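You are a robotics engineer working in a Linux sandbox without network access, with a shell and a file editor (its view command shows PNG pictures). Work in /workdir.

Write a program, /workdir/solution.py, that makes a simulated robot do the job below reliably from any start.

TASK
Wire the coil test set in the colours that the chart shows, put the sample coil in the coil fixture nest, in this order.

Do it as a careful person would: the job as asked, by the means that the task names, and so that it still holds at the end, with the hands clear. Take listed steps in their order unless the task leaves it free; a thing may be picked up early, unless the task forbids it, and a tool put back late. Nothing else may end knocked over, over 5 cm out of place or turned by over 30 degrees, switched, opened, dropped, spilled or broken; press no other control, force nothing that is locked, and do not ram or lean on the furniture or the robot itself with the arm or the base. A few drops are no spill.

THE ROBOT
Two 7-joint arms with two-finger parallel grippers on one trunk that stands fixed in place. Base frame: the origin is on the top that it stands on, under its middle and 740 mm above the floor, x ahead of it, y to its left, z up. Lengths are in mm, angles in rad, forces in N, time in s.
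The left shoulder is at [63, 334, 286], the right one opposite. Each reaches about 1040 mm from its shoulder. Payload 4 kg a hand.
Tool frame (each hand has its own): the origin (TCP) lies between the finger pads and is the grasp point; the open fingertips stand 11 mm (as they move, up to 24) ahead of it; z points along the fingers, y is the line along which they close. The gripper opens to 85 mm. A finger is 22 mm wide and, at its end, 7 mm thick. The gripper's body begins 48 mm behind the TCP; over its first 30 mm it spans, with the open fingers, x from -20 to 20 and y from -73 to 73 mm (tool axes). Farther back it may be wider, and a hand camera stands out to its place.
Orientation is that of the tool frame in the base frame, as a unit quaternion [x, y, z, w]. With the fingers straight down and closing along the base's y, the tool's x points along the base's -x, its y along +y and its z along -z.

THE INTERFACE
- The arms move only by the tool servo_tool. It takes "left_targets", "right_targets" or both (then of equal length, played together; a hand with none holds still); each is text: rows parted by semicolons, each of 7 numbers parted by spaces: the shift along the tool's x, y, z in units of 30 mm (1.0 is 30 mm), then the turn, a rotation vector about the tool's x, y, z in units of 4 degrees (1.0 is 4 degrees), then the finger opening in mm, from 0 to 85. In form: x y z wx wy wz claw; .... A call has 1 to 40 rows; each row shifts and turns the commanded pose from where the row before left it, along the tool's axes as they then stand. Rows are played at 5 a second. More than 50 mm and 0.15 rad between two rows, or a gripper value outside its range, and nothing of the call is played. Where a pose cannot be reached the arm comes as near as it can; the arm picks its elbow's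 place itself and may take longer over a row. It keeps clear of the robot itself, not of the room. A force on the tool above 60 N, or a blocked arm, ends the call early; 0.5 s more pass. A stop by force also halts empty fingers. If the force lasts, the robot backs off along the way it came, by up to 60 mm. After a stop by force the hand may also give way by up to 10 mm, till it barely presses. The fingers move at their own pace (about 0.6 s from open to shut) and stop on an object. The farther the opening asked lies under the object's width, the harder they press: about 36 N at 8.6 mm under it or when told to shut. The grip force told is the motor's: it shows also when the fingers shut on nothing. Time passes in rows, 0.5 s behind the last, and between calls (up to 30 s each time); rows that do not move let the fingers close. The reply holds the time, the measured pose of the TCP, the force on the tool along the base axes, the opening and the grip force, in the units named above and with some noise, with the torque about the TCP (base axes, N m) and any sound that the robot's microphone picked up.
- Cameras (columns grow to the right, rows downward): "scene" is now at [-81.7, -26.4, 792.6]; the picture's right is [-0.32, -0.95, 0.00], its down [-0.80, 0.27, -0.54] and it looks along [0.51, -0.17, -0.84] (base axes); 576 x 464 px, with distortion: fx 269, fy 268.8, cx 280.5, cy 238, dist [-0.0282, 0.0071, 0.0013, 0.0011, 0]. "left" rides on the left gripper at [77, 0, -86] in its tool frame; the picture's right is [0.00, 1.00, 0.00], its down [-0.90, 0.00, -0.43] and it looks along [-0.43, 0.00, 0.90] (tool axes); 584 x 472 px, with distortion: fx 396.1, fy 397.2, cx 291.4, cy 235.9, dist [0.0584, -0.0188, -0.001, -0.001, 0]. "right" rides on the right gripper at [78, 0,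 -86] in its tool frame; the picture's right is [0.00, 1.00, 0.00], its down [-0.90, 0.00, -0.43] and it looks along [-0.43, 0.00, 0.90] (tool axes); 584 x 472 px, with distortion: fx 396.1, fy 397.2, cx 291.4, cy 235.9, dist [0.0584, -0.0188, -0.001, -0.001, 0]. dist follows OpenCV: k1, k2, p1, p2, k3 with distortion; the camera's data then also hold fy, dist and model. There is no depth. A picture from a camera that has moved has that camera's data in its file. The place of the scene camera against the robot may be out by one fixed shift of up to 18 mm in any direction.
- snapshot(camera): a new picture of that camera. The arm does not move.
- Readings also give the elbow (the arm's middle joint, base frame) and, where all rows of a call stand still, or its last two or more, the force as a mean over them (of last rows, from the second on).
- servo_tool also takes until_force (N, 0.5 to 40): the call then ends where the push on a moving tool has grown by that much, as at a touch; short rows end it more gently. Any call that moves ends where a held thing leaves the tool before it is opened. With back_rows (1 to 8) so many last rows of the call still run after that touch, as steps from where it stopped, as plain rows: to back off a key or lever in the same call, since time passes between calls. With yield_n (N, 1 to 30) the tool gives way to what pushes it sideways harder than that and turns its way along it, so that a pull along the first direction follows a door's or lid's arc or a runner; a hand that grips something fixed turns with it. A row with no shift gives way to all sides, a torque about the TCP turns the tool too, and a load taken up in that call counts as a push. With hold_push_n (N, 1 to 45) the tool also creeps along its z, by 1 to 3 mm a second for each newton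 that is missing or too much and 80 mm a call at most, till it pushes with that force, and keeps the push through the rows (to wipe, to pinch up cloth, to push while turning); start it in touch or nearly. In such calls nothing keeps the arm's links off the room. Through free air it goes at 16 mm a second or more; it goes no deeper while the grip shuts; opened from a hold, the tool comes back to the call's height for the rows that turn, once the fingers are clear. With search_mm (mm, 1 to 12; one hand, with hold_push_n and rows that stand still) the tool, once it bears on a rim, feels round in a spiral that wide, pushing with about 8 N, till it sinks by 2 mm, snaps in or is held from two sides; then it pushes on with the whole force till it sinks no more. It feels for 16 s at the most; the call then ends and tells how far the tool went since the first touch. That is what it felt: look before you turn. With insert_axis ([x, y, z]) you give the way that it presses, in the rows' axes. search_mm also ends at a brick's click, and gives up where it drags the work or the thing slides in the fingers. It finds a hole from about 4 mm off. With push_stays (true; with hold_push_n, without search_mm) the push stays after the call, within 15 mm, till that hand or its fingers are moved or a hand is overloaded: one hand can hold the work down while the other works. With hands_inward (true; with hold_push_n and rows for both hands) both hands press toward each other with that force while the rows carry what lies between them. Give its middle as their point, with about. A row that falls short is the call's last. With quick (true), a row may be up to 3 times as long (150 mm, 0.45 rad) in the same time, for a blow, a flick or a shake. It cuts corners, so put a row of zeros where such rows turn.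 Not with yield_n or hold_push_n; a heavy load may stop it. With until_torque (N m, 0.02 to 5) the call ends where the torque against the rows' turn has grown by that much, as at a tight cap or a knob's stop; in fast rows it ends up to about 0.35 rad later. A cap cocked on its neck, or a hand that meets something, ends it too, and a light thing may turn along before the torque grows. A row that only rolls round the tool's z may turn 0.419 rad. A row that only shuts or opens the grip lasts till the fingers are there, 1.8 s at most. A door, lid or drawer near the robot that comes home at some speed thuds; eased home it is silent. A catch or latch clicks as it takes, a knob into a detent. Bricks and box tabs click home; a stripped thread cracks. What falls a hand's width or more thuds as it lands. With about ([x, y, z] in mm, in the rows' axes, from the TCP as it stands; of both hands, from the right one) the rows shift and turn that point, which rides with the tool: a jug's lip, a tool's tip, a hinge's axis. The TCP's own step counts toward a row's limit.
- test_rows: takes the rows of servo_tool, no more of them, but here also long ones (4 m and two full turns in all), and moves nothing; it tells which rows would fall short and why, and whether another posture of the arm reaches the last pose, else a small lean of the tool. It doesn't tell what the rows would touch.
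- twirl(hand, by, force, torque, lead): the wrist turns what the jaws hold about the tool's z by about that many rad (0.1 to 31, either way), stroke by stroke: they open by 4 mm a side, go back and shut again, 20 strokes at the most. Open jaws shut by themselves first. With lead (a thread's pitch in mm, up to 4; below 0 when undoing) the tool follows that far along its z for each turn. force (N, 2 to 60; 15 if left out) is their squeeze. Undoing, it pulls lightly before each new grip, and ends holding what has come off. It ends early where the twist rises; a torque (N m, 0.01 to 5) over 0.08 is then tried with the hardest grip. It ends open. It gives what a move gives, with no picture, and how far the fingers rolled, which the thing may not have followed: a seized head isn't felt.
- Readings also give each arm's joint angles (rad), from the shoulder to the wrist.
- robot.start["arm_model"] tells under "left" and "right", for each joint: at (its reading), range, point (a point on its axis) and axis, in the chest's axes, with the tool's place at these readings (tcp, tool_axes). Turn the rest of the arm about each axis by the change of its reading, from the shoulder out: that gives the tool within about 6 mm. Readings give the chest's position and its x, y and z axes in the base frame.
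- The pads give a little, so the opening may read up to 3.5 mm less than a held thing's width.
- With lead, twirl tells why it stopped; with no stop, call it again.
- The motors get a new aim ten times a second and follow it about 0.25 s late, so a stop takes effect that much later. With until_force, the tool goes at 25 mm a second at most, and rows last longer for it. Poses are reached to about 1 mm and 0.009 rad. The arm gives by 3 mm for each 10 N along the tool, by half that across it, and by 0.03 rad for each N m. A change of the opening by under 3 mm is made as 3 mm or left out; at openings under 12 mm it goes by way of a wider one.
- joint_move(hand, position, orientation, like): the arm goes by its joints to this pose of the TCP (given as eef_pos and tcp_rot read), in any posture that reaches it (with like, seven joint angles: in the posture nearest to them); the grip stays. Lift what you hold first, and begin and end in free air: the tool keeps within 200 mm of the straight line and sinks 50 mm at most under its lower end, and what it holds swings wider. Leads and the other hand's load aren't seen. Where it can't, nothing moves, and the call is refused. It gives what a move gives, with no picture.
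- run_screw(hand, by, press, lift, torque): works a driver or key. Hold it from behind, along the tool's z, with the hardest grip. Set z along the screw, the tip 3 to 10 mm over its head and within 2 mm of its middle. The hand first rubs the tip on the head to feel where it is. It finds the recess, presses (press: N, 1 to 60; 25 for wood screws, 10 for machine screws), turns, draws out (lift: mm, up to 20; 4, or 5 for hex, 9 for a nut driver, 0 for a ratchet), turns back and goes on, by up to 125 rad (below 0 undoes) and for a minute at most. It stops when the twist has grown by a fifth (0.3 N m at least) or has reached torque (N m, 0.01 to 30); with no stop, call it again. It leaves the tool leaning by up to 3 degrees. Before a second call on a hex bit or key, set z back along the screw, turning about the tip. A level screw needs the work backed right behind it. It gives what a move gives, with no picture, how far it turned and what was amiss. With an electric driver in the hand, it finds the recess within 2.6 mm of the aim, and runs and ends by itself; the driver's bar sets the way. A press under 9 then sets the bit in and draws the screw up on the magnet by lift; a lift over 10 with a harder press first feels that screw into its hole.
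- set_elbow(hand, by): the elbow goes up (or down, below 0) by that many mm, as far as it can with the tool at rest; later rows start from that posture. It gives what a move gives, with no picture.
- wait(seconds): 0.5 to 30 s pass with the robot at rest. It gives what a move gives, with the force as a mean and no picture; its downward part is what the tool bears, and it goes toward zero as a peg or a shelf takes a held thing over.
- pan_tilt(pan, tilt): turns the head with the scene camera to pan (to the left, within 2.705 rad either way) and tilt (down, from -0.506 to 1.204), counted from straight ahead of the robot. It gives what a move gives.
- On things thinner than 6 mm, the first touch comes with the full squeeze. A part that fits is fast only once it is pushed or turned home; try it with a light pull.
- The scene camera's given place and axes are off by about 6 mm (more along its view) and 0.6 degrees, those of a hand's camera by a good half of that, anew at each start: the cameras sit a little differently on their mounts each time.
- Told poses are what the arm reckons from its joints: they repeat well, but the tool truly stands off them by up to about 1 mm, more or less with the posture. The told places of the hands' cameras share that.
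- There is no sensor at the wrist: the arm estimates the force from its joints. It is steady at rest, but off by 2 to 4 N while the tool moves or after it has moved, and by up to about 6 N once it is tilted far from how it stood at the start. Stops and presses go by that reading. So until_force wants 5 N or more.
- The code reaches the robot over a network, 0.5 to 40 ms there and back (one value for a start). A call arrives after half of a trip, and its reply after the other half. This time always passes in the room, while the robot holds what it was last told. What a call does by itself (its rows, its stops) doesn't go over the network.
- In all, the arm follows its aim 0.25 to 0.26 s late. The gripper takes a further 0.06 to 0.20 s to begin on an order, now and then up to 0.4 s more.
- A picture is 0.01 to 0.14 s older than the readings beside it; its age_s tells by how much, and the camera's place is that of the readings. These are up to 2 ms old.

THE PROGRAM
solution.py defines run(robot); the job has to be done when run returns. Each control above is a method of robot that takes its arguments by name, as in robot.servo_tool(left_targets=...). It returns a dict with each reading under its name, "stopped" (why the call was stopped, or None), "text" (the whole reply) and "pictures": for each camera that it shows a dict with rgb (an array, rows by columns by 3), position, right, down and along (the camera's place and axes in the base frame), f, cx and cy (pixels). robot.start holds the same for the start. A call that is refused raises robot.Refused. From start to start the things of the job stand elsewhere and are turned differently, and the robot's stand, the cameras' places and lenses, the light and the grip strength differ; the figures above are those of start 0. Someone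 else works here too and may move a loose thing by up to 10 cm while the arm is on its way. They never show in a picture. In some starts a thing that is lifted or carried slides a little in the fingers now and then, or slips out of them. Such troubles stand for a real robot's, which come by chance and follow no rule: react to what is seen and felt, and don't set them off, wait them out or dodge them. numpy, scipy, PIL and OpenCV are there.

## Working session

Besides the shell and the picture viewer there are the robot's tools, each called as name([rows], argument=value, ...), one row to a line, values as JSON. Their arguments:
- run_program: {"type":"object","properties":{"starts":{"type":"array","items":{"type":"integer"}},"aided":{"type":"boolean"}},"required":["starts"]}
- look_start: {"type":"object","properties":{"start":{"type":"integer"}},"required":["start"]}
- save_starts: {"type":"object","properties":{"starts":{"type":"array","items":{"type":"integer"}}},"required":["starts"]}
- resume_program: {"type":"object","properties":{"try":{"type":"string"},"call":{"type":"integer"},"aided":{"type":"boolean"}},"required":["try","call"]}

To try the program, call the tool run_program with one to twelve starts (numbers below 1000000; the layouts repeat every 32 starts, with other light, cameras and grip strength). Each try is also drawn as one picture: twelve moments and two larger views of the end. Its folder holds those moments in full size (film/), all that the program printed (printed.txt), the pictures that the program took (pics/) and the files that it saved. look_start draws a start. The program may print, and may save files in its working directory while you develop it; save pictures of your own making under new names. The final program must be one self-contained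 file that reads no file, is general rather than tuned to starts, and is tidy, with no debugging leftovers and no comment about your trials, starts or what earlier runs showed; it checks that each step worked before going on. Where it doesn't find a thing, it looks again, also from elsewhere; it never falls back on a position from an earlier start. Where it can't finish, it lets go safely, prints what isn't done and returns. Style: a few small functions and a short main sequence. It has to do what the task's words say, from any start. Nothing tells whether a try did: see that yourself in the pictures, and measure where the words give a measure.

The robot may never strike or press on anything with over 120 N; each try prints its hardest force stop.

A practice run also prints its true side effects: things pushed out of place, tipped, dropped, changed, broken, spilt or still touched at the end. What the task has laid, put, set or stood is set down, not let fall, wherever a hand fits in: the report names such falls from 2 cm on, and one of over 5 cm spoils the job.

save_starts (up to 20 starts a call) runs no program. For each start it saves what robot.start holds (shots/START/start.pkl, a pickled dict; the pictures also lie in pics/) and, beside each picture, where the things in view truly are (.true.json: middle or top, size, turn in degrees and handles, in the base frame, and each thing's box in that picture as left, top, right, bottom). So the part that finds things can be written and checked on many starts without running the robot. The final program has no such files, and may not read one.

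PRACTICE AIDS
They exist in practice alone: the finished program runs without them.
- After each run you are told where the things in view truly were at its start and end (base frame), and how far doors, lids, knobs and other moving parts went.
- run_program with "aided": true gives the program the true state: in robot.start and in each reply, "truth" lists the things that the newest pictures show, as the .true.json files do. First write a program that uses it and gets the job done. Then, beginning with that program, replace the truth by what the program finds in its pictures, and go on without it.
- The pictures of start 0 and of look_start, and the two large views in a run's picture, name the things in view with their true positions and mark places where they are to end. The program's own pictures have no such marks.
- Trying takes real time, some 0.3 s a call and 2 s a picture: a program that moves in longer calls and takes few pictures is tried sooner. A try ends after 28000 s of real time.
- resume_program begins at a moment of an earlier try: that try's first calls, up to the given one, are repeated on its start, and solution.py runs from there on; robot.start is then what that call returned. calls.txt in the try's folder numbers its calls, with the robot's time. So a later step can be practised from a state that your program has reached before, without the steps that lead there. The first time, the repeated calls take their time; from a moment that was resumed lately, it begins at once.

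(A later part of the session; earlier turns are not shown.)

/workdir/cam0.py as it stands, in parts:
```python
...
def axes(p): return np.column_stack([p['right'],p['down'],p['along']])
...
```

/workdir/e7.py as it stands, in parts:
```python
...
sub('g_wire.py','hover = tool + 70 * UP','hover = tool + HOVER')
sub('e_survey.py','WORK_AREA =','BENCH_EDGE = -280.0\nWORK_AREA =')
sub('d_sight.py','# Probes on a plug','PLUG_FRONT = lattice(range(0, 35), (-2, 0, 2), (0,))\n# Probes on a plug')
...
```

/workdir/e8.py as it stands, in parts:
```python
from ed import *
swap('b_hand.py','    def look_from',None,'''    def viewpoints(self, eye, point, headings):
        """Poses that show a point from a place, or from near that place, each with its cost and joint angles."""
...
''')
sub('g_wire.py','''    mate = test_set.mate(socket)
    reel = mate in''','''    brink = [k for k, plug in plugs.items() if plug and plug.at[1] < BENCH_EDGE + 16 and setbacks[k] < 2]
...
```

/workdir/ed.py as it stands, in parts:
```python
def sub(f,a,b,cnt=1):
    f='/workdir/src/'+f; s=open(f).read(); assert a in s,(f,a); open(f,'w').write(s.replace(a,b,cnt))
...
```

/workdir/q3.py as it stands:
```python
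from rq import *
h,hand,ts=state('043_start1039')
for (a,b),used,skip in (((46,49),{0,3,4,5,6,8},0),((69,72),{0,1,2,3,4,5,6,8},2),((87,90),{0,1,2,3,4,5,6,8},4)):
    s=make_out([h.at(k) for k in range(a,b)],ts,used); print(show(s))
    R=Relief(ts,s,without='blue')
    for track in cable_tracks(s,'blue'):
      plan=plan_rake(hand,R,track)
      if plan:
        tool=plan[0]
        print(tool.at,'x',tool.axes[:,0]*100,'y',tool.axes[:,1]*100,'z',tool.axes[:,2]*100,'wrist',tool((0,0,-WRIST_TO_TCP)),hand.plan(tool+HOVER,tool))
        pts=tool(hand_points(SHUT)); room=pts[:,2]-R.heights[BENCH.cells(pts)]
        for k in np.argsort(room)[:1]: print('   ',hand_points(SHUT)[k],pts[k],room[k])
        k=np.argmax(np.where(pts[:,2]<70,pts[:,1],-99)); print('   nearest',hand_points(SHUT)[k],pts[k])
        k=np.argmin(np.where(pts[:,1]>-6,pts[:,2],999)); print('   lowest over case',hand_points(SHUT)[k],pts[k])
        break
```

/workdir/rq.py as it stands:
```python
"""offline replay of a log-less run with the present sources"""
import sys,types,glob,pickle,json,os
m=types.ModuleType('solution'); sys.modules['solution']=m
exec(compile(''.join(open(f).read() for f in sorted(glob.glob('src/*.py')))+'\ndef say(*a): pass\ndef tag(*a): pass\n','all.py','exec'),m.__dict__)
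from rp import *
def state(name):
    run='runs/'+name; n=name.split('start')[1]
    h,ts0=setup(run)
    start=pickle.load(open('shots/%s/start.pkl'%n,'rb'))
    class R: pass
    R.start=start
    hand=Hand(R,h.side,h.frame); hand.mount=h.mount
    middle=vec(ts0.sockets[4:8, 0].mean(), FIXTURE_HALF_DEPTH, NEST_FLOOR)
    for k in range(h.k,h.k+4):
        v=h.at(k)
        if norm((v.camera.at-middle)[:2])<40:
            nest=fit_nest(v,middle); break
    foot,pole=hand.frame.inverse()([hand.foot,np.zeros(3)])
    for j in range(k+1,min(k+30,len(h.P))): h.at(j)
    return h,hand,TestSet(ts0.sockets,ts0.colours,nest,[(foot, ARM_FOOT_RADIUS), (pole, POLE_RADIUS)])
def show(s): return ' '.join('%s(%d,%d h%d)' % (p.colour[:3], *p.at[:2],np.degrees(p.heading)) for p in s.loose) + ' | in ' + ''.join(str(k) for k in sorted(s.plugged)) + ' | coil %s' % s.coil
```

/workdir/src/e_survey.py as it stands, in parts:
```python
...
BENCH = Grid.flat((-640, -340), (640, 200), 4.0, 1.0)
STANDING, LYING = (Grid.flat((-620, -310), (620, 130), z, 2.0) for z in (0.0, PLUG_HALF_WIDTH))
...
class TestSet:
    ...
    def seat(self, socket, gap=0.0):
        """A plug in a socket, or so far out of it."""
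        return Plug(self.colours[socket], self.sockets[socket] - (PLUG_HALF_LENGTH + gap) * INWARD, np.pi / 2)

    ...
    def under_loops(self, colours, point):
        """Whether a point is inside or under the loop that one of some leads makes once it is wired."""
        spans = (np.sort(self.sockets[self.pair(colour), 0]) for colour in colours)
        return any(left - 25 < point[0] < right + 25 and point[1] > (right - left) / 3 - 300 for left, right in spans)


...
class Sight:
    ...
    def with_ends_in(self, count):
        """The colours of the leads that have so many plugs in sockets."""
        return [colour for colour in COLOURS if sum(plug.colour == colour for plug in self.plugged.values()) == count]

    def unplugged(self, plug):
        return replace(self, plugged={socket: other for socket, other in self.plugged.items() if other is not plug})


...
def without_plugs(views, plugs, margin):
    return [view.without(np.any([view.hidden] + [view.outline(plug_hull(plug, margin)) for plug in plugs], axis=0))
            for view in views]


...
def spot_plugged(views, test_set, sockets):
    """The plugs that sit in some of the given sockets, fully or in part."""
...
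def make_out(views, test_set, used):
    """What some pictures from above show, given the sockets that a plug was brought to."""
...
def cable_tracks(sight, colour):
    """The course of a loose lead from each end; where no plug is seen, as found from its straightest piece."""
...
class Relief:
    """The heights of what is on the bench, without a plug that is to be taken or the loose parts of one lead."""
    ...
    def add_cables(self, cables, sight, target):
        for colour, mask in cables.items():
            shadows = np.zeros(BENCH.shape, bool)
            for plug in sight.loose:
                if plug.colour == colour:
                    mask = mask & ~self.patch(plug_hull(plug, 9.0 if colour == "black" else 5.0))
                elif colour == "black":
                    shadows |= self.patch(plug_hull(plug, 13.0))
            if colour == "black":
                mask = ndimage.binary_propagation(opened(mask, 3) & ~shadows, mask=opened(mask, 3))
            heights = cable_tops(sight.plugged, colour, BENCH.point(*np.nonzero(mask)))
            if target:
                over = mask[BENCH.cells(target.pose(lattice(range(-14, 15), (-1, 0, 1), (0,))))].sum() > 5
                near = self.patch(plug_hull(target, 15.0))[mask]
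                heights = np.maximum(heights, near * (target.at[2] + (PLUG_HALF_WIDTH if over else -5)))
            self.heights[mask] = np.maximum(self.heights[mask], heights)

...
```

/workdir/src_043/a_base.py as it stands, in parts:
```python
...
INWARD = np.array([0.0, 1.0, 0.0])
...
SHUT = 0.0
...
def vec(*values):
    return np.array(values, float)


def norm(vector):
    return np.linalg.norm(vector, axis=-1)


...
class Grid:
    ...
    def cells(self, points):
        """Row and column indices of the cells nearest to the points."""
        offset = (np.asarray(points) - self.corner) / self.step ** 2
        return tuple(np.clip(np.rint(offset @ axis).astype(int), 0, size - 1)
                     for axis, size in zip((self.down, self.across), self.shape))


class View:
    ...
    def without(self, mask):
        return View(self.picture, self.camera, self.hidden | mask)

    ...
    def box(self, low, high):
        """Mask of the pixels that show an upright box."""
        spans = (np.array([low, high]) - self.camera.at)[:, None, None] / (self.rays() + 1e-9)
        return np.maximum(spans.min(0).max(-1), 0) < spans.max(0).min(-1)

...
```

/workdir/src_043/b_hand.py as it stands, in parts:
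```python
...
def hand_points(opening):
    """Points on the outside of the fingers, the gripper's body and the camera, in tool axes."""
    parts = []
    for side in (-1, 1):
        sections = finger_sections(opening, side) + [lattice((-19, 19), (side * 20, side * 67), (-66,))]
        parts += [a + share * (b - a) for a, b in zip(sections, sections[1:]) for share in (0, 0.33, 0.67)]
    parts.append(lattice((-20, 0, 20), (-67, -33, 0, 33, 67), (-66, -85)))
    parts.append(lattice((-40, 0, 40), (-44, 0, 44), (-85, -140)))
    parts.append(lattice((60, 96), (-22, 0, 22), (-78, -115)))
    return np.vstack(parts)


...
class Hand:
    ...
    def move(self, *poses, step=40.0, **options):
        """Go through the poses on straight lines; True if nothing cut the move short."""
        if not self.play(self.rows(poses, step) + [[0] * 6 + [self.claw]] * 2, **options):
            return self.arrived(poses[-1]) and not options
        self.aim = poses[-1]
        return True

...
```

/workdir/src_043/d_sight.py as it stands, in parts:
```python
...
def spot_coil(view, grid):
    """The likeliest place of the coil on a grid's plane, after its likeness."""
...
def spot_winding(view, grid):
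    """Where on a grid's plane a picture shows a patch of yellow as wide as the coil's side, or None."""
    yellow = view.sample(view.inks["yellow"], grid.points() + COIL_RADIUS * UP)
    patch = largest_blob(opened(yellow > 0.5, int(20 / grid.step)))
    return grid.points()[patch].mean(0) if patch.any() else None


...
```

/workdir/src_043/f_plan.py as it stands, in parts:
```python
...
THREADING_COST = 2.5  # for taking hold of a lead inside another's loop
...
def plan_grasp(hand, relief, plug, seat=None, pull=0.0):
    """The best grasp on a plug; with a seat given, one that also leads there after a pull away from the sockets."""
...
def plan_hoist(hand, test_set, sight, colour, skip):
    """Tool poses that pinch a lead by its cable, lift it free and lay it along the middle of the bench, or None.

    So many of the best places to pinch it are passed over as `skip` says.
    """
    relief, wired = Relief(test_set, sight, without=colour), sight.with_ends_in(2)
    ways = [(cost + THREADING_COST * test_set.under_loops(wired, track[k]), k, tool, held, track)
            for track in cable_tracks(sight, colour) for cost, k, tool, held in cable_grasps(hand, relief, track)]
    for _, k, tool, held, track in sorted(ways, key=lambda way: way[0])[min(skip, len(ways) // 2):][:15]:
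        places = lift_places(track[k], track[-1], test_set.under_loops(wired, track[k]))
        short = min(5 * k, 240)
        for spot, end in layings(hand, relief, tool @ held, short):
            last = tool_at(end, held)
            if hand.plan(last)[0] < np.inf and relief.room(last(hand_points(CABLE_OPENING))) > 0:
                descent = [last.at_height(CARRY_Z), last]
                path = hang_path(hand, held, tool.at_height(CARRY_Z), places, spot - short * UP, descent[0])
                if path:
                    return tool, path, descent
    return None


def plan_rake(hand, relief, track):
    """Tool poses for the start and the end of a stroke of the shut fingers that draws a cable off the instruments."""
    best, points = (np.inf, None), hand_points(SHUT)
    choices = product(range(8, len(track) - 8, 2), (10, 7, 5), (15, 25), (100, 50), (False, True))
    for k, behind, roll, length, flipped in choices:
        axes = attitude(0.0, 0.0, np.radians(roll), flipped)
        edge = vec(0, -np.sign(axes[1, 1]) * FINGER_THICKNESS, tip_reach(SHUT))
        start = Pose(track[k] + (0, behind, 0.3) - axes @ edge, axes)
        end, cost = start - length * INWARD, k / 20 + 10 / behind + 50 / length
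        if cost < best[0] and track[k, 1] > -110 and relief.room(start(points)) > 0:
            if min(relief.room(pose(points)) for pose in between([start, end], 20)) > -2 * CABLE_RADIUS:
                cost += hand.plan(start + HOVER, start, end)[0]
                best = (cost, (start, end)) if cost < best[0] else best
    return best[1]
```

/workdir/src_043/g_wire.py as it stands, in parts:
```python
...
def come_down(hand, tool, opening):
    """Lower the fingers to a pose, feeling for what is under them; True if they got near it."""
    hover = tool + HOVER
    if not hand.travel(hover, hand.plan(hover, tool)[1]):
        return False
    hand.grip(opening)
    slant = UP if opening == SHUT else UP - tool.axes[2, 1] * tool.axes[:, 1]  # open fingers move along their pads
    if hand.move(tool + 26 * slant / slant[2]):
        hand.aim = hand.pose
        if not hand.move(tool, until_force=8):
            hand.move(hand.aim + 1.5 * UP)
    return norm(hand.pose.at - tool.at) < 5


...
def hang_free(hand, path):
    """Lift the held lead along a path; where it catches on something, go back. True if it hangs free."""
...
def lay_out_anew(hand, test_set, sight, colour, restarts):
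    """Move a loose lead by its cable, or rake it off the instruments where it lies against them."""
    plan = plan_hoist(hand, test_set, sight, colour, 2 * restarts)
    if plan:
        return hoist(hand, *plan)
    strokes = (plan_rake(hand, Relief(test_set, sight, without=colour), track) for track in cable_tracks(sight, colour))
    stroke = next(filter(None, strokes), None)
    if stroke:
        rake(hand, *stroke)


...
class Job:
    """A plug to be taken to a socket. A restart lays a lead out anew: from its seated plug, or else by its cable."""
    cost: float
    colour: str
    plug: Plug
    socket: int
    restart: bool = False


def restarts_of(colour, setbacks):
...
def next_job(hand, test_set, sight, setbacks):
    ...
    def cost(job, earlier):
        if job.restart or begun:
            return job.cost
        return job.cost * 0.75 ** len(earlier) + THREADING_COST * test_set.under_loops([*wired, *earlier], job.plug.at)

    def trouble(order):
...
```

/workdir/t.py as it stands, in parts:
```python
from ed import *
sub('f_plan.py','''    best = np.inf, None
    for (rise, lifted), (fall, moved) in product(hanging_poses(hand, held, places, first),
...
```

```bash
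cd /workdir && cat row.py | head -30; ls shots | wc -l; ls shots | tr '\n' ' '; ls runs/043_start1040; head -c 1500 runs/043_start1040/printed.txt
```

```text
import sys,glob,json,importlib.util
sys.path.insert(0,'.')
from final_030 import *
def load(run):
    out=[]
    for f in sorted(glob.glob(run+'/pics/*.png'),key=lambda f:int(f.split('/')[-1].split('_')[0])):
        if 'scene' in f or '/000_' in f: continue
        j=json.load(open(f[:-4]+'.json')); out.append((f,j))
    return out
def view(f,j):
    pic=dict(j); pic['rgb']=cv2.imread(f); return View(pic,camera_of(pic))
if __name__=='__main__':
  ims=[]
  for run in sorted(glob.glob('runs/%s_start*'%sys.argv[1])):
    P=load(run); side=np.sign(np.median([j['position'][1] for f,j in P]))
    idx=[k for k in range(len(P)-5) if all(215<P[k+i][1]['position'][2]<300 for i in range(6)) and np.ptp([P[k+i][1]['position'][0] for i in range(6)])>500 and np.ptp([P[k+i][1]['position'][1] for i in range(6)])<70]
    k=idx[-1]; vs=[view(*P[k+i]) for i in range(6)]
    y0=np.median([v.camera.at[1] for v in vs])
    g=Grid((100,y0-side*75,30),(0.5,0,0),(0,side*0.5,0),1600,150); pts=g.points()
    near=np.argmin([np.abs(pts[...,0]-v.camera.at[0]) for v in vs],0)
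    im=np.zeros(g.shape+(3,),np.float32)
    for i,v in enumerate(vs): im[near==i]=(v.sample(v.rgb,pts)*130/np.median(v.rgb))[near==i]
    im=np.uint8(np.clip(im,0,255)); cv2.putText(im,'%s pic %d of %d'%(run[14:],k,len(P)),(3,145),0,.5,(255,255,255)); ims.append(im)
  cv2.imwrite('v/a.png',np.vstack(ims))
119
0 1 10 1012 1032 1039 1040 1041 1042 1044 11 12 13 14 15 16 17 18 19 2 20 21 22 23 24 25 26 27 28 29 3 30 31 4 5 500 501 502 503 504 505 506 507 508 509 510 511 512 513 514 515 516 517 518 519 520 521 522 523 524 525 526 527 528 529 530 531 532 533 534 535 536 537 538 539 540 541 542 543 544 545 546 547 548 549 550 551 552 553 554 555 556 557 558 559 560 561 562 563 564 565 566 567 568 569 570 571 572 573 574 575 576 577 578 579 6 7 8 9 calls.txt
film
film.png
pics
printed.txt
solution.py
Not done: the test set isn't wired and the coil isn't in its nest (2 plugs aren't in their sockets).
```

```bash
cd /workdir && sed -i "s#start=pickle.load(open('shots/%s/start.pkl'%n,'rb'))#start=pickle.load(open('shots/%s/start.pkl'%(n if os.path.exists('shots/'+n) else 1040),'rb'))#" rq.py && mkdir -p scan && cat > sc.py <<'EOF'
"""sc.py part: cache the sights of all surveys of the log-less runs"""
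from rq import *
names=[r[5:] for b in ('043','039','031','030') for r in sorted(glob.glob('runs/%s_start*'%b))][int(sys.argv[1])::2]
for name in names:
    try: h,hand,ts=state(name)
    except Exception as e: print(name,'fail',repr(e)); continue
    high=[405<j['position'][2]<445 for f,j in h.P]; groups=[]; k=0
    while k<len(high):
        e=k
        while e<len(high) and high[e]: e+=1
        if e-k>=3: groups.append((k,e))
        k=e+1
    out=[]; line=[]
    for a,b in groups:
        vs=[h.at(k) for k in range(a,min(b,a+3))]
        cut=[v.without(v.box(*ts.cases)) for v in vs]
        used=set(spot_plugged(cut,ts,range(10)))
        like,at=max((spot_coil(v,STANDING) for v in cut),key=lambda p:p[0])
        bare=without_plugs(cut,[ts.seat(s) for s in used],4)
        wind=[w for w in (spot_winding(v,STANDING) for v in bare) if w is not None]
        old=[w for w in (spot_winding(v,STANDING) for v in cut) if w is not None]
        line.append('   v%d-%d in%d coil %.2f %s wind %s old %s'%(a,b,len(used),like,None if at is None else at[:2].round(),[w[:2].round() for w in wind],[w[:2].round() for w in old]))
        if len(used)%2==0 and len(used)<10:
            s=make_out([h.at(k) for k in range(a,min(b,a+10))],ts,used); out.append((a,b,s))
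    pickle.dump((hand.side,hand.frame,hand.mount,ts,out),open('scan/%s.pkl'%name,'wb'))
    print(name); print('\n'.join(line),flush=True)
EOF
(OMP_NUM_THREADS=1 python3 sc.py 0 > scan/log0.txt 2>&1 &) ; (OMP_NUM_THREADS=1 python3 sc.py 1 > scan/log1.txt 2>&1 &); sleep 120; cat scan/log0.txt | head -60
```

```text
043_start1035
   v11-14 in0 coil 0.89 [ 388. -134.] wind [] old []
   v16-19 in1 coil 0.89 [ 388. -135.] wind [] old []
   v21-24 in2 coil 0.89 [ 388. -135.] wind [] old []
   v26-29 in3 coil 0.89 [ 388. -135.] wind [] old [array([-183.,  -16.])]
   v31-34 in4 coil 0.90 [ 388. -134.] wind [] old [array([-183.,  -17.])]
   v36-39 in5 coil 0.89 [ 388. -134.] wind [] old []
   v41-44 in6 coil 0.88 [ 388. -134.] wind [] old [array([-25., -17.])]
   v46-52 in6 coil 0.89 [ 388. -134.] wind [] old []
   v54-57 in6 coil 0.90 [ 388. -134.] wind [] old []
   v59-62 in7 coil 0.89 [ 388. -134.] wind [] old []
   v64-67 in8 coil 0.89 [ 388. -135.] wind [] old [array([-25., -17.])]
   v69-75 in8 coil 0.89 [ 388. -134.] wind [] old [array([-183.,  -17.])]
   v77-80 in9 coil 0.90 [ 388. -135.] wind [] old [array([-183.,  -18.])]
   v82-85 in10 coil 0.90 [ 388. -135.] wind [] old []
043_start1037
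   v11-14 in0 coil 0.82 [350.  -4.] wind [] old []
   v16-19 in0 coil 0.81 [350.  -4.] wind [] old []
   v21-24 in1 coil 0.80 [350.  -4.] wind [] old []
   v26-29 in2 coil 0.82 [350.  -4.] wind [] old []
   v31-34 in3 coil 0.80 [350.  -4.] wind [] old []
   v36-39 in4 coil 0.80 [350.  -4.] wind [] old []
   v41-44 in5 coil 0.80 [349.  -4.] wind [] old []
   v46-49 in6 coil 0.83 [350.  -4.] wind [] old [array([-15., -20.])]
   v51-54 in7 coil 0.81 [350.  -4.] wind [] old [array([-15., -18.])]
   v56-59 in8 coil 0.79 [350.  -4.] wind [] old [array([-15., -18.])]
   v61-64 in9 coil 0.80 [349.  -3.] wind [] old []
   v66-69 in10 coil 0.80 [349.  -4.] wind [] old []
```

```bash
cd /workdir && time python3 q3.py; grep -n "force" runs/043_start1039/calls.txt | head -5; head -5 runs/043_start1039/calls.txt; wc -l scan/log*.txt
```

```text
blu(-448,-34 h180) red(-227,-244 h190) blu(79,-26 h0) red(294,-166 h9) | in 034568 | coil [302. -76.   0.]
[-168.8  -21.9   25.2] x [-100.    0.    0.] y [ 0.  90.6 42.3] z [  0.   42.3 -90.6] wrist [-168.8 -152.7  305.7] (np.float64(0.20519898785298737), array([ 0.2,  0.5, -0. ,  2.3, -1. ,  0.5, -2.4]))
    [-11.   -7.5  24. ] [-157.8  -18.5    0.3] 0.3000000000000007
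   nearest [-19.  33. -28.] [-149.8   -3.8   64.5]
   lowest over case [-11.    7.5  24. ] [-157.8   -4.9    6.6]
blu(-449,-34 h185) blu(79,-26 h0) | in 01234568 | coil [302. -76.   0.]
[-170.7  -21.2   25.2] x [-100.    0.    0.] y [ 0.  90.6 42.3] z [  0.   42.3 -90.6] wrist [-170.7 -152.   305.7] (np.float64(0.22025869674424853), array([ 0.5,  0.5,  0.4,  2.3, -1.2,  0.7, -2.3]))
    [-11.   -7.5  24. ] [-159.7  -17.8    0.3] 0.3000000000000007
   nearest [-19.  33. -28.] [-151.7   -3.1   64.5]
   lowest over case [-11.    7.5  24. ] [-159.7   -4.2    6.6]
blu(-448,-34 h180) blu(78,-25 h0) | in 01234568 | coil [299. -73.   0.]
[-199.   -22.1   25.2] x [-100.    0.    0.] y [ 0.  90.6 42.3] z [  0.   42.3 -90.6] wrist [-199.  -152.9  305.7] (np.float64(0.5604283411751237), array([ 0.6,  0.5,  0.4,  2.4, -1.3,  0.6, -2.2]))
    [-11.   -7.5  24. ] [-188.   -18.8    0.3] 0.3000000000000007
   nearest [-19.  33. -28.] [-180.    -4.    64.5]
   lowest over case [-11.    7.5  24. ] [-188.    -5.2    6.6]
1 1.4 s servo_tool
2 3.9 s servo_tool
3 8.7 s joint_move
4 8.7 s snapshot
5 10.5 s servo_tool
   74 scan/log0.txt
   94 scan/log1.txt
  168 total
real	0m13.740s
user	0m9.364s
sys	0m0.520s
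```

```bash
cd /workdir && cat > q4.py <<'EOF'
from rq import *
h,hand,ts=state('043_start1039')
print(ts.sockets[:,0], ts.cases)
s=make_out([h.at(k) for k in range(46,49)],ts,{0,3,4,5,6,8})
R=Relief(ts,s,without='blue')
for y in range(-60,10,4): print(y,' '.join('%2d'%R.heights[BENCH.cells(vec(x,y,0))] for x in range(-210,-110,3)))
print([(k,j['position']) for k,(f,j) in enumerate(h.P) if 44<k<56])
EOF
python3 q4.py; python3 sv.py 043_start1039 44 72
```

```text
[-380.4 -330.4 -220.6 -170.4  -74.5  -28.6   17.4   63.3  159.3  209.3] (array([-427.4,   -0.5,    0. ]), array([256.3, 400. ,  64. ]))
-60  0  0  0  0  0  0  0  0  0  0  0  0 29 30  0  0  0  0  0  0  0  0  0  0  0  0  0  0  0  0  0  0  0  0
-56  0  0  0  0  0  0  0  0  0  0  0  0 30 30  0  0  0  0  0  0  0  0  0  0  0  0  0  0  0  0  0  0  0  0
-52  0  0  0  0  0  0  0  0  0  0  0  0 31 31  0  0  0  0  0  0  0  0  0  0  0  0  0  0  0  0  0  0  0  0
-48  0  0  0  0  0  0  0  0  0  0  0  0  0 32  0  0  0  0  0  0  0  0  0  0  0  0  0  0  0  0  0  0  0  0
-44  0  0  0  0  0  0  0  0  0  0  0  0  0 33 33  0  0  0  0  0  0  0  0  0  0  0  0  0  0  0  0  0  0  0
-40  0  0  0  0  0  0  0  0  0  0  0  0 33 34 33  0  0  0  0  0  0  0  0  0  0  0  0  0  0  0  0  0  0  0
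-36  0  0  0  0  0  0  0  0  0  0  0  0  0 33 33  0  0  0  0  0  0  0  0  0  0  0  0  0  0  0  0  0  0  0
-32  0  0  0  0  0  0  0  0  0  0  0 37 37 37 37 37  0  0  0  0  0  0  0  0  0  0  0  0  0  0  0  0  0  0
-28  0  0  0  0  0  0  0  0  0  0  0 37 37 37 37 37  0  0  0  0  0  0  0  0  0  0  0  0  0  0  0  0  0  0
-24  0  0  0  0  0  0  0  0  0  0  0 37 37 37 37 37  0  0  0  0  0  0  0  0  0  0  0  0  0  0  0  0  0  0
-20  0  0  0  0  0  0  0  0  0  0  0 37 37 37 37 37  0  0  0  0  0  0  0  0  0  0  0  0  0  0  0  0  0  0
-16  0  0  0  0  0  0  0  0  0  0  0 37 37 37 37 37  0  0  0  0  0  0  0  0  0  0  0  0  0  0  0  0  0  0
-12  0  0  0  0  0  0  0  0  0  0  0 37 37 37 37 37  0  0  0  0  0  0  0  0  0  0  0  0  0  0  0  0  0  0
-8  0  0  0  0  0  0  0  0  0  0  0 37 37 37 37 37  0  0  0  0  0  0  0  0  0  0  0  0  0  0  0  0  0  0
-4  0  0  0  0  0  0  0  0  0  0  0 37 37 37 37 37  0  0  0  0  0  0  0  0  0  0  0  0  0  0  0  0  0  0
0 66 66 66 66 66 66 66 66 66 66 66 66 66 66 66 66 66 66 66 66 66 66 66 66 66 66 66 66 66 66 66 66 66 66
4 66 66 66 66 66 66 66 66 66 66 66 66 66 66 66 66 66 66 66 66 66 66 66 66 66 66 66 66 66 66 66 66 66 66
8 66 66 66 66 66 66 66 66 66 66 66 66 66 66 66 66 66 66 66 66 66 66 66 66 66 66 66 66 66 66 66 66 66 66
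[(45, [84.6, -88.2, 210.1]), (46, [235.6, -232.2, 422.5]), (47, [536.0, -232.1, 421.6]), (48, [836.6, -231.6, 422.2]), (49, [235.8, -231.6, 422.7]), (50, [536.1, -231.0, 422.1]), (51, [837.0, -231.4, 421.6]), (52, [91.9, -189.1, 208.8]), (53, [83.9, -87.6, 209.9]), (54, [236.5, -231.9, 422.2]), (55, [536.0, -231.3, 422.1])]
(46, 52) [(52, 91, -189), (53, 83, -87)]
(54, 57) [(57, 821, -213), (58, 840, -320)]
(59, 62) [(62, 557, -214), (63, 548, -322)]
(64, 67) [(67, 87, -189), (68, 87, -88)]
(69, 75) [(75, 88, -189), (76, 88, -87)]
```

View /workdir/v/a.png

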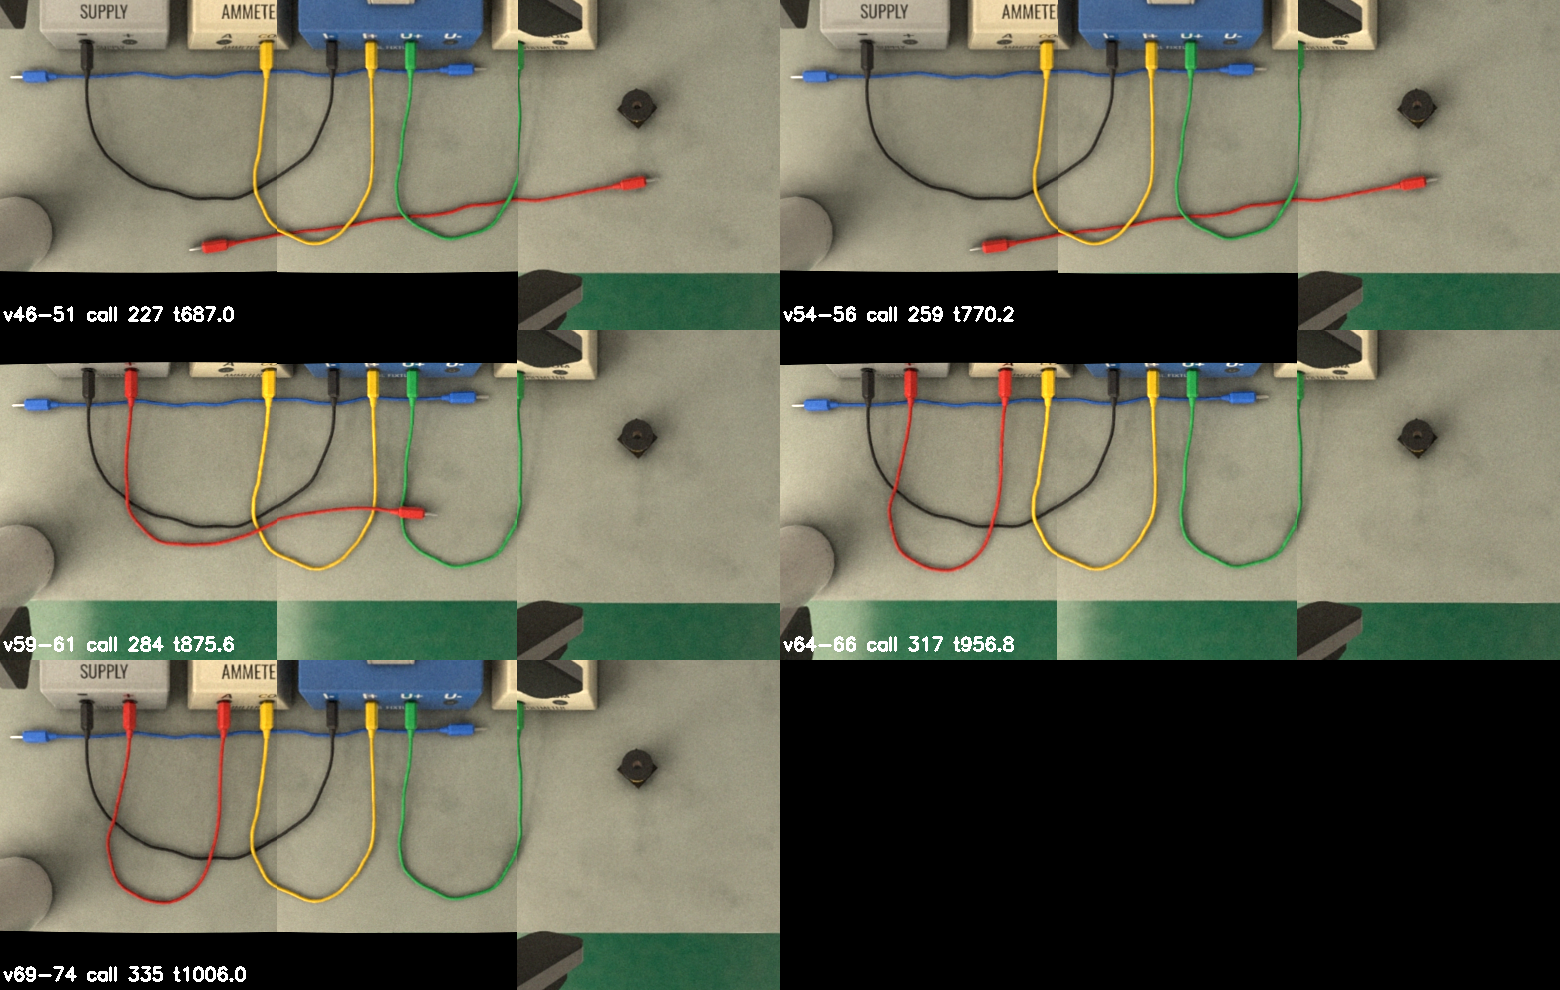

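```bash
cd /workdir && python3 - <<'EOF'
from ed import *
# E
sub('b_hand.py','''        parts += [a + share * (b - a) for a, b in zip(sections, sections[1:]) for share in (0, 0.33, 0.67)]
''','''        parts += [(a + share * (b - a)) * (across, 1, 1)
                  for a, b in zip(sections, sections[1:]) for share in (0, 0.33, 0.67) for across in (1, 0.33)]
''')
sub('g_wire.py','''    if hand.move(tool + 26 * slant / slant[2]):''','''    if hand.move(tool + 26 * slant / slant[2], until_force=15):''')
sub('f_plan.py','''def plan_rake(hand, relief, track):
    """Tool poses for the start and the end of a stroke of the shut fingers that draws a cable off the instruments."""
''','''def plan_rake(hand, relief, track, skip):
    """Tool poses for the start and the end of a stroke of the shut fingers that draws a cable off the instruments.

    It begins early on the track, but after so many points as `skip` says.
    """
''')
sub('f_plan.py','''start - length * INWARD, k / 20 + 10 / behind''','''start - length * INWARD, (k - skip) % len(track) / 20 + 10 / behind''')
sub('g_wire.py','''    strokes = (plan_rake(hand, Relief(test_set, sight, without=colour), track) for track in cable_tracks(sight, colour))
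''','''    relief = Relief(test_set, sight, without=colour)
    strokes = (plan_rake(hand, relief, track, 15 * restarts) for track in cable_tracks(sight, colour))
''')
# C
sub('g_wire.py','''        if path:
            way = way[-3:] if hang_free(hand, path) else None
''','''        if path and hang_free(hand, path):
            way = way[-3:]
''')
EOF
cat > q5.py <<'EOF'
from rq import *
h,hand,ts=state('043_start1039')
for (a,b),used in (((46,49),{0,3,4,5,6,8}),((69,72),{0,1,2,3,4,5,6,8})):
    s=make_out([h.at(k) for k in range(a,b)],ts,used); print(show(s))
    R=Relief(ts,s,without='blue')
    for p in s.loose:
        if p.colour=='blue': print('   grasp',p.at,plan_grasp(hand,Relief(ts,s,p),p,ts.seat(9)).cost,plan_grasp(hand,Relief(ts,s,p),p).cost)
    print('   hoist',plan_hoist(hand,ts,s,'blue',0))
    for r in range(6):
      for track in cable_tracks(s,'blue'):
        plan=plan_rake(hand,R,track,15*r)
        if plan: print('  ',r,plan[0].at,plan[1].at,plan[0].axes[:,2]*100); break
EOF
time python3 q5.py; wc -l scan/log*
```

```text
blu(-448,-34 h180) red(-227,-244 h190) blu(79,-26 h0) red(294,-166 h9) | in 034568 | coil [302. -76.   0.]
   grasp [-448.   -34.     6.5] inf 2.2101850366027254
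   grasp [ 79.5 -26.    6.5] inf inf
   hoist None
   0 [-148.8  -21.6   25.2] [-148.8 -121.6   25.2] [  0.   42.3 -90.6]
   1 [-148.8  -21.6   25.2] [-148.8 -121.6   25.2] [  0.   42.3 -90.6]
   2 [-148.8  -21.6   25.2] [-148.8 -121.6   25.2] [  0.   42.3 -90.6]
   3 [-148.8  -21.6   25.2] [-148.8 -121.6   25.2] [  0.   42.3 -90.6]
   4 [-148.8  -21.6   25.2] [-148.8 -121.6   25.2] [  0.   42.3 -90.6]
   5 [-148.8  -21.6   25.2] [-148.8 -121.6   25.2] [  0.   42.3 -90.6]
blu(-449,-34 h185) blu(79,-26 h0) | in 01234568 | coil [302. -76.   0.]
   grasp [-449.5  -34.     6.5] 2.486541953867314 2.10287727386366
   grasp [ 79.5 -26.    6.5] inf inf
   hoist None
   0 [-120.8  -21.6   25.2] [-120.8 -121.6   25.2] [  0.   42.3 -90.6]
   1 [-120.8  -21.6   25.2] [-120.8 -121.6   25.2] [  0.   42.3 -90.6]
   2 [-120.8  -21.6   25.2] [-120.8 -121.6   25.2] [  0.   42.3 -90.6]
   3 [-120.8  -21.6   25.2] [-120.8 -121.6   25.2] [  0.   42.3 -90.6]
   4 [-120.8  -21.6   25.2] [-120.8 -121.6   25.2] [  0.   42.3 -90.6]
   5 [-120.8  -21.6   25.2] [-120.8 -121.6   25.2] [  0.   42.3 -90.6]
  101 scan/log0.txt
  119 scan/log1.txt
  220 total
real	0m22.698s
user	0m16.535s
sys	0m0.374s
```

```bash
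cd /workdir && python3 - <<'EOF'
from ed import *
sub('f_plan.py','''def plan_rake(hand, relief, track, skip):
    """Tool poses for the start and the end of a stroke of the shut fingers that draws a cable off the instruments.

    It begins early on the track, but after so many points as `skip` says.
    """
    best, points = (np.inf, None), hand_points(SHUT)
''','''def plan_rake(hand, relief, track):
    """Tool poses for the start and the end of a stroke of the shut fingers that draws a cable off the instruments."""
    best, points = (np.inf, None), np.vstack([hand_points(SHUT) + (aside, 0, 0) for aside in (-4, 4)])
''')
sub('f_plan.py','''start - length * INWARD, (k - skip) % len(track) / 20 + 10 / behind''','''start - length * INWARD, k / 20 + 10 / behind''')
sub('g_wire.py','''    relief = Relief(test_set, sight, without=colour)
    strokes = (plan_rake(hand, relief, track, 15 * restarts) for track in cable_tracks(sight, colour))
''','''    strokes = (plan_rake(hand, Relief(test_set, sight, without=colour), track) for track in cable_tracks(sight, colour))
''')
EOF
sed -i 's/for r in range(6):/for r in range(1):/; s/track,15\*r)/track)/' q5.py; python3 q5.py; python3 sv.py 043_start1040 0 75
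```

```text
blu(-448,-34 h180) red(-227,-244 h190) blu(79,-26 h0) red(294,-166 h9) | in 034568 | coil [302. -76.   0.]
   grasp [-448.   -34.     6.5] inf 2.2101850366027254
   grasp [ 79.5 -26.    6.5] inf inf
   hoist None
   0 [-138.9  -20.9   25.2] [-138.9 -120.9   25.2] [  0.   42.3 -90.6]
blu(-449,-34 h185) blu(79,-26 h0) | in 01234568 | coil [302. -76.   0.]
   grasp [-449.5  -34.     6.5] 2.486541953867314 2.10287727386366
   grasp [ 79.5 -26.    6.5] inf inf
   hoist None
   0 [-120.8  -21.6   25.2] [-120.8 -121.6   25.2] [  0.   42.3 -90.6]
(11, 14) [(14, 347, -217), (15, 329, -110)]
(16, 19) [(19, 350, -367), (20, 396, -266)]
(21, 24) [(24, 809, -144), (25, 820, -252)]
(26, 29) [(29, 291, -348), (30, 335, -251)]
(31, 34) [(34, 239, -311), (35, 219, -207)]
(36, 39) [(39, 240, -317), (40, 323, -248)]
(41, 44) [(44, 813, -298), (45, 814, -406)]
(46, 49) [(49, 531, -210), (50, 583, -307)]
(51, 54) [(54, 156, -272), (55, 129, -178)]
(56, 65) [(65, 84, -486)]
(66, 69) [(69, 163, -293), (70, 131, -190)]
(71, 77) [(77, 84, -486)]
```

View /workdir/v/a.png

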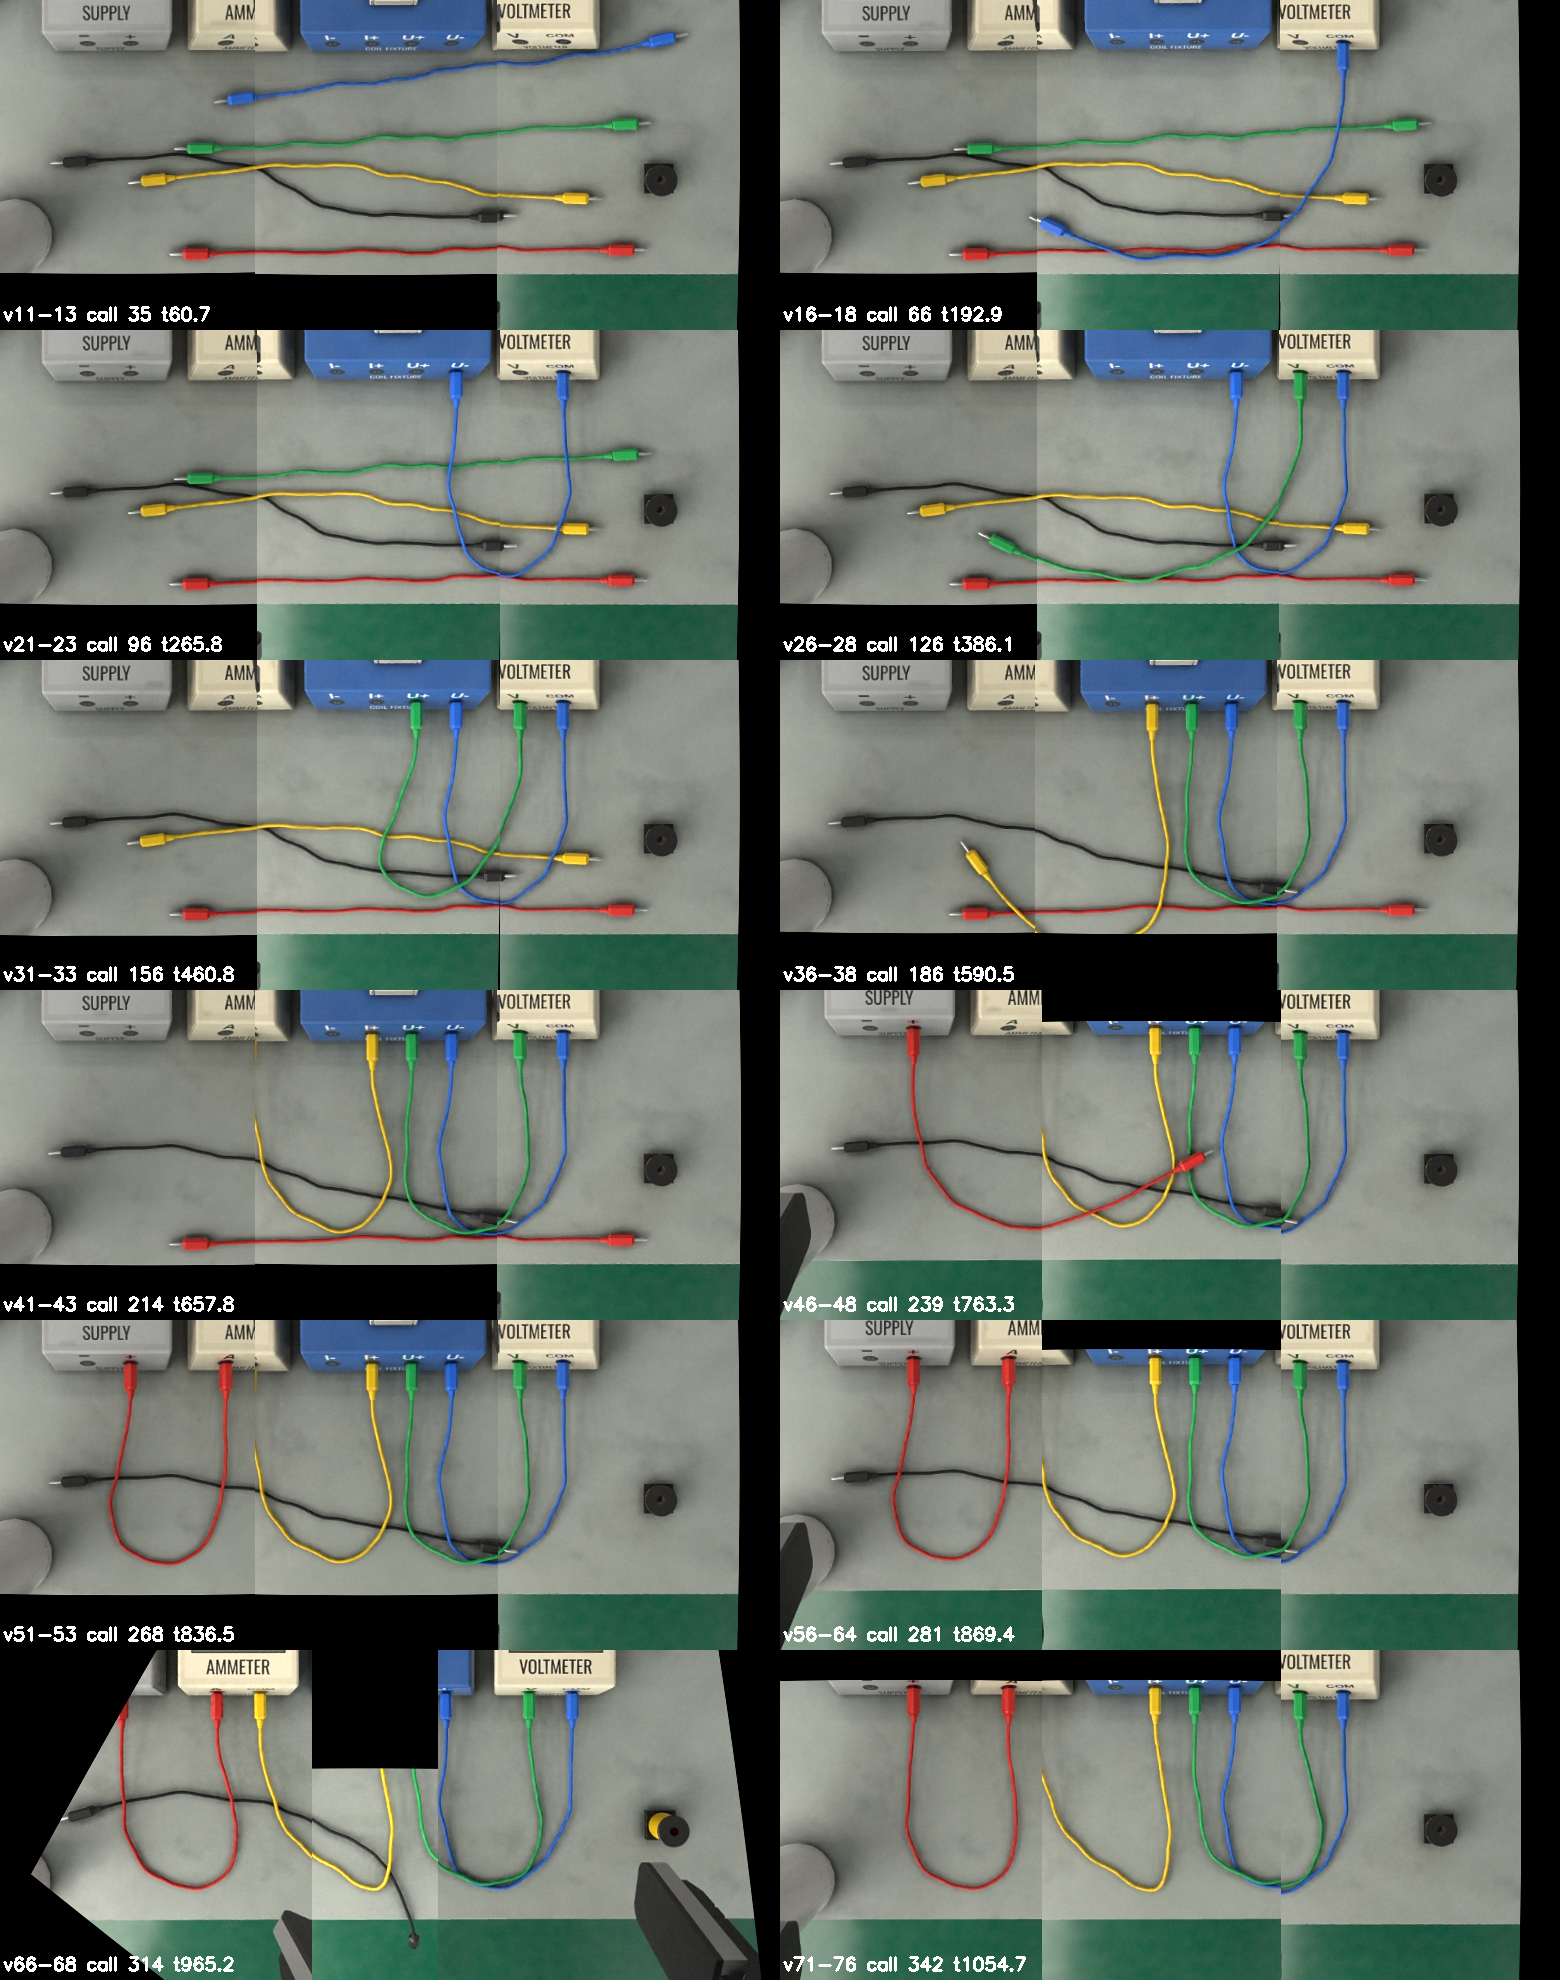

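```bash
cd /workdir && python3 - <<'EOF'
from ed import *
sub('e_survey.py','''    def unplugged(self, plug):''','''    def without_leads(self, colours):
        return replace(self, loose=[plug for plug in self.loose if plug.colour not in colours],
                       cables={colour: mask for colour, mask in self.cables.items() if colour not in colours})

    def unplugged(self, plug):''')
sub('g_wire.py','''    socket: int
    restart: bool = False
''','''    socket: int
    restart: bool = False
    passing: float = 0.0  # the part of the cost that is due to other loose leads
''')
sub('g_wire.py','''    for plug in sight.loose:
        if plug.colour == colour:
            cost = plan_grasp(hand, Relief(test_set, sight, plug), plug, test_set.seat(socket)).cost
            cost = min(cost, 2.0 if seated else 3.0)  # what seems shut in from afar is still worth a close look
            cost += sum(1.8 for job in failed if norm(job.plug.at - plug.at) < 150)
            jobs.append(Job(cost, colour, plug, socket))
''','''    most = 2.0 if seated else 3.0  # what seems shut in from afar is still worth a close look
    cleared = sight.without_leads(set(sight.with_ends_in(0)) - {colour})
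    for plug in sight.loose:
        if plug.colour == colour:
            now, later = (min(plan_grasp(hand, Relief(test_set, scene, plug), plug, test_set.seat(socket)).cost, most)
                          for scene in (sight, cleared))
            misses = sum(norm(job.plug.at - plug.at) < 150 for job in failed)
            jobs.append(Job(now + 1.8 * misses, colour, plug, socket, passing=max(now - later, 0)))
''')
sub('g_wire.py','''        if job.restart or begun:
            return job.cost
        return job.cost * 0.75 ** len(earlier) + THREADING_COST * test_set.under_loops([*wired, *earlier], job.plug.at)
''','''        threaded = not (job.restart or begun) and test_set.under_loops([*wired, *earlier], job.plug.at)
        lasting = (job.cost - job.passing) * (1 + 0.15 * len(earlier))
        return lasting + job.passing * 0.75 ** len(earlier) + THREADING_COST * threaded
''')
EOF
sed -n '/^def lead_jobs/,/^def do_job/p' src/g_wire.py; wc -l scan/log*; ls scan | wc -l; grep -h "wind \[a" scan/log*.txt | head -20
```

```text
def lead_jobs(hand, test_set, sight, colour, setbacks):
    """The ways to get on with one lead, given the jobs that were restarts or failed."""
    restarts, pair = restarts_of(colour, setbacks), test_set.pair(colour)
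    seated = next((sight.plugged[socket] for socket in pair if socket in sight.plugged), None)
    jobs = [Job(RESTART_COST + 1.5 * restarts, colour, seated, pair[restarts % 2], restart=True)]
    socket = next(socket for socket in pair if socket not in sight.plugged)
    failed = list(takewhile(lambda job: not job.restart, [job for job in setbacks[::-1] if job.colour == colour]))
    most = 2.0 if seated else 3.0  # what seems shut in from afar is still worth a close look
    cleared = sight.without_leads(set(sight.with_ends_in(0)) - {colour})
    for plug in sight.loose:
        if plug.colour == colour:
            now, later = (min(plan_grasp(hand, Relief(test_set, scene, plug), plug, test_set.seat(socket)).cost, most)
                          for scene in (sight, cleared))
            misses = sum(norm(job.plug.at - plug.at) < 150 for job in failed)
            jobs.append(Job(now + 1.8 * misses, colour, plug, socket, passing=max(now - later, 0)))
    return jobs


def urgency(sight, colour):
    """How much it matters to take a lead early: seated plugs would shut it in, or it lies near the bench's edge."""
    lanes = [plug.at[1] for plug in sight.loose if plug.colour == colour] or [0.0]
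    return np.clip(max(lanes) / 120 + 0.9, 0, 0.8) + (min(lanes) < BENCH_EDGE + 22)


def next_job(hand, test_set, sight, setbacks):
    """Finish a lead that is begun; else begin one so that the loops will shut in as few plugs as can be."""
    wired, begun = sight.with_ends_in(2), sight.with_ends_in(1)
    jobs = {colour: lead_jobs(hand, test_set, sight, colour, setbacks) for colour in begun or sight.with_ends_in(0)}

    def cost(job, earlier):
        threaded = not (job.restart or begun) and test_set.under_loops([*wired, *earlier], job.plug.at)
        lasting = (job.cost - job.passing) * (1 + 0.15 * len(earlier))
        return lasting + job.passing * 0.75 ** len(earlier) + THREADING_COST * threaded

    def trouble(order):
        return sum(min(cost(job, order[:k]) for job in jobs[colour]) + k * urgency(sight, colour)
                   for k, colour in enumerate(order))
    say("costs", {c[:3]: [round(float(job.cost), 1) for job in jobs[c][1:]] for c in jobs}, [c[:3] for c in min(permutations(jobs), key=trouble)])
    return min(jobs[min(permutations(jobs), key=trouble)[0]], key=lambda job: cost(job, ()))


def do_job(hand, test_set, sight, job, restarts):
  128 scan/log0.txt
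  157 scan/log1.txt
  285 total
21
   v48-51 in7 coil 0.95 [ 280. -172.] wind [array([ 271., -172.])] old [array([-25., -17.]), array([ 271., -172.])]
   v16-19 in1 coil 0.73 [ 282. -200.] wind [array([ 273., -201.])] old [array([ 273., -201.])]
   v21-24 in2 coil 0.73 [ 282. -200.] wind [array([ 273., -201.])] old [array([ 273., -201.])]
   v66-69 in10 coil 0.75 [ 279. -201.] wind [array([ 273., -201.])] old [array([ 273., -201.])]
   v11-14 in0 coil 0.57 [293.   0.] wind [array([289.,  -3.])] old [array([289.,  -3.])]
   v36-42 in4 coil 0.61 [297.   1.] wind [array([290.,  -5.])] old [array([290.,  -5.])]
   v56-59 in6 coil 0.57 [293.   0.] wind [array([290.,  -6.])] old [array([-13., -18.]), array([290.,  -6.]), array([-33., -18.])]
   v61-64 in7 coil 0.57 [293.  -1.] wind [array([289.,  -2.])] old [array([-13., -17.]), array([289.,  -2.]), array([-33., -17.])]
   v71-74 in9 coil 0.62 [297.   1.] wind [array([289.,  -4.])] old [array([-12., -16.]), array([289.,  -4.]), array([-33., -18.])]
   v76-79 in10 coil 0.60 [299.   1.] wind [array([289.,  -4.])] old [array([-13., -18.]), array([289.,  -4.]), array([-33., -17.])]
   v11-16 in0 coil 0.87 [ 275. -163.] wind [array([ 263., -166.])] old [array([ 263., -166.])]
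   v18-23 in1 coil 0.92 [ 276. -167.] wind [array([ 265., -166.])] old [array([ 265., -166.])]
   v25-30 in2 coil 0.92 [ 276. -167.] wind [array([ 267., -166.])] old [array([-33., -18.]), array([ 267., -166.])]
   v37-40 in4 coil 0.92 [ 276. -164.] wind [array([ 265., -166.])] old [array([-33., -18.]), array([ 265., -166.])]
   v42-45 in5 coil 0.85 [ 276. -162.] wind [array([ 263., -166.])] old [array([ 263., -166.]), array([-33., -17.])]
   v47-50 in6 coil 0.87 [ 275. -164.] wind [array([ 267., -167.])] old [array([ 267., -167.]), array([-33., -17.])]
   v57-60 in8 coil 0.85 [ 275. -165.] wind [array([ 267., -168.])] old [array([ 267., -168.]), array([-33., -17.])]
   v46-51 in5 coil 0.91 [ 296. -164.] wind [array([ 287., -165.])] old [array([ 287., -165.])]
   v53-58 in6 coil 0.94 [ 296. -164.] wind [array([ 287., -164.])] old [array([-13., -18.]), array([ 287., -164.])]
   v60-65 in7 coil 0.92 [ 296. -164.] wind [array([ 287., -165.])] old [array([-13., -17.]), array([ 286., -165.])]
```

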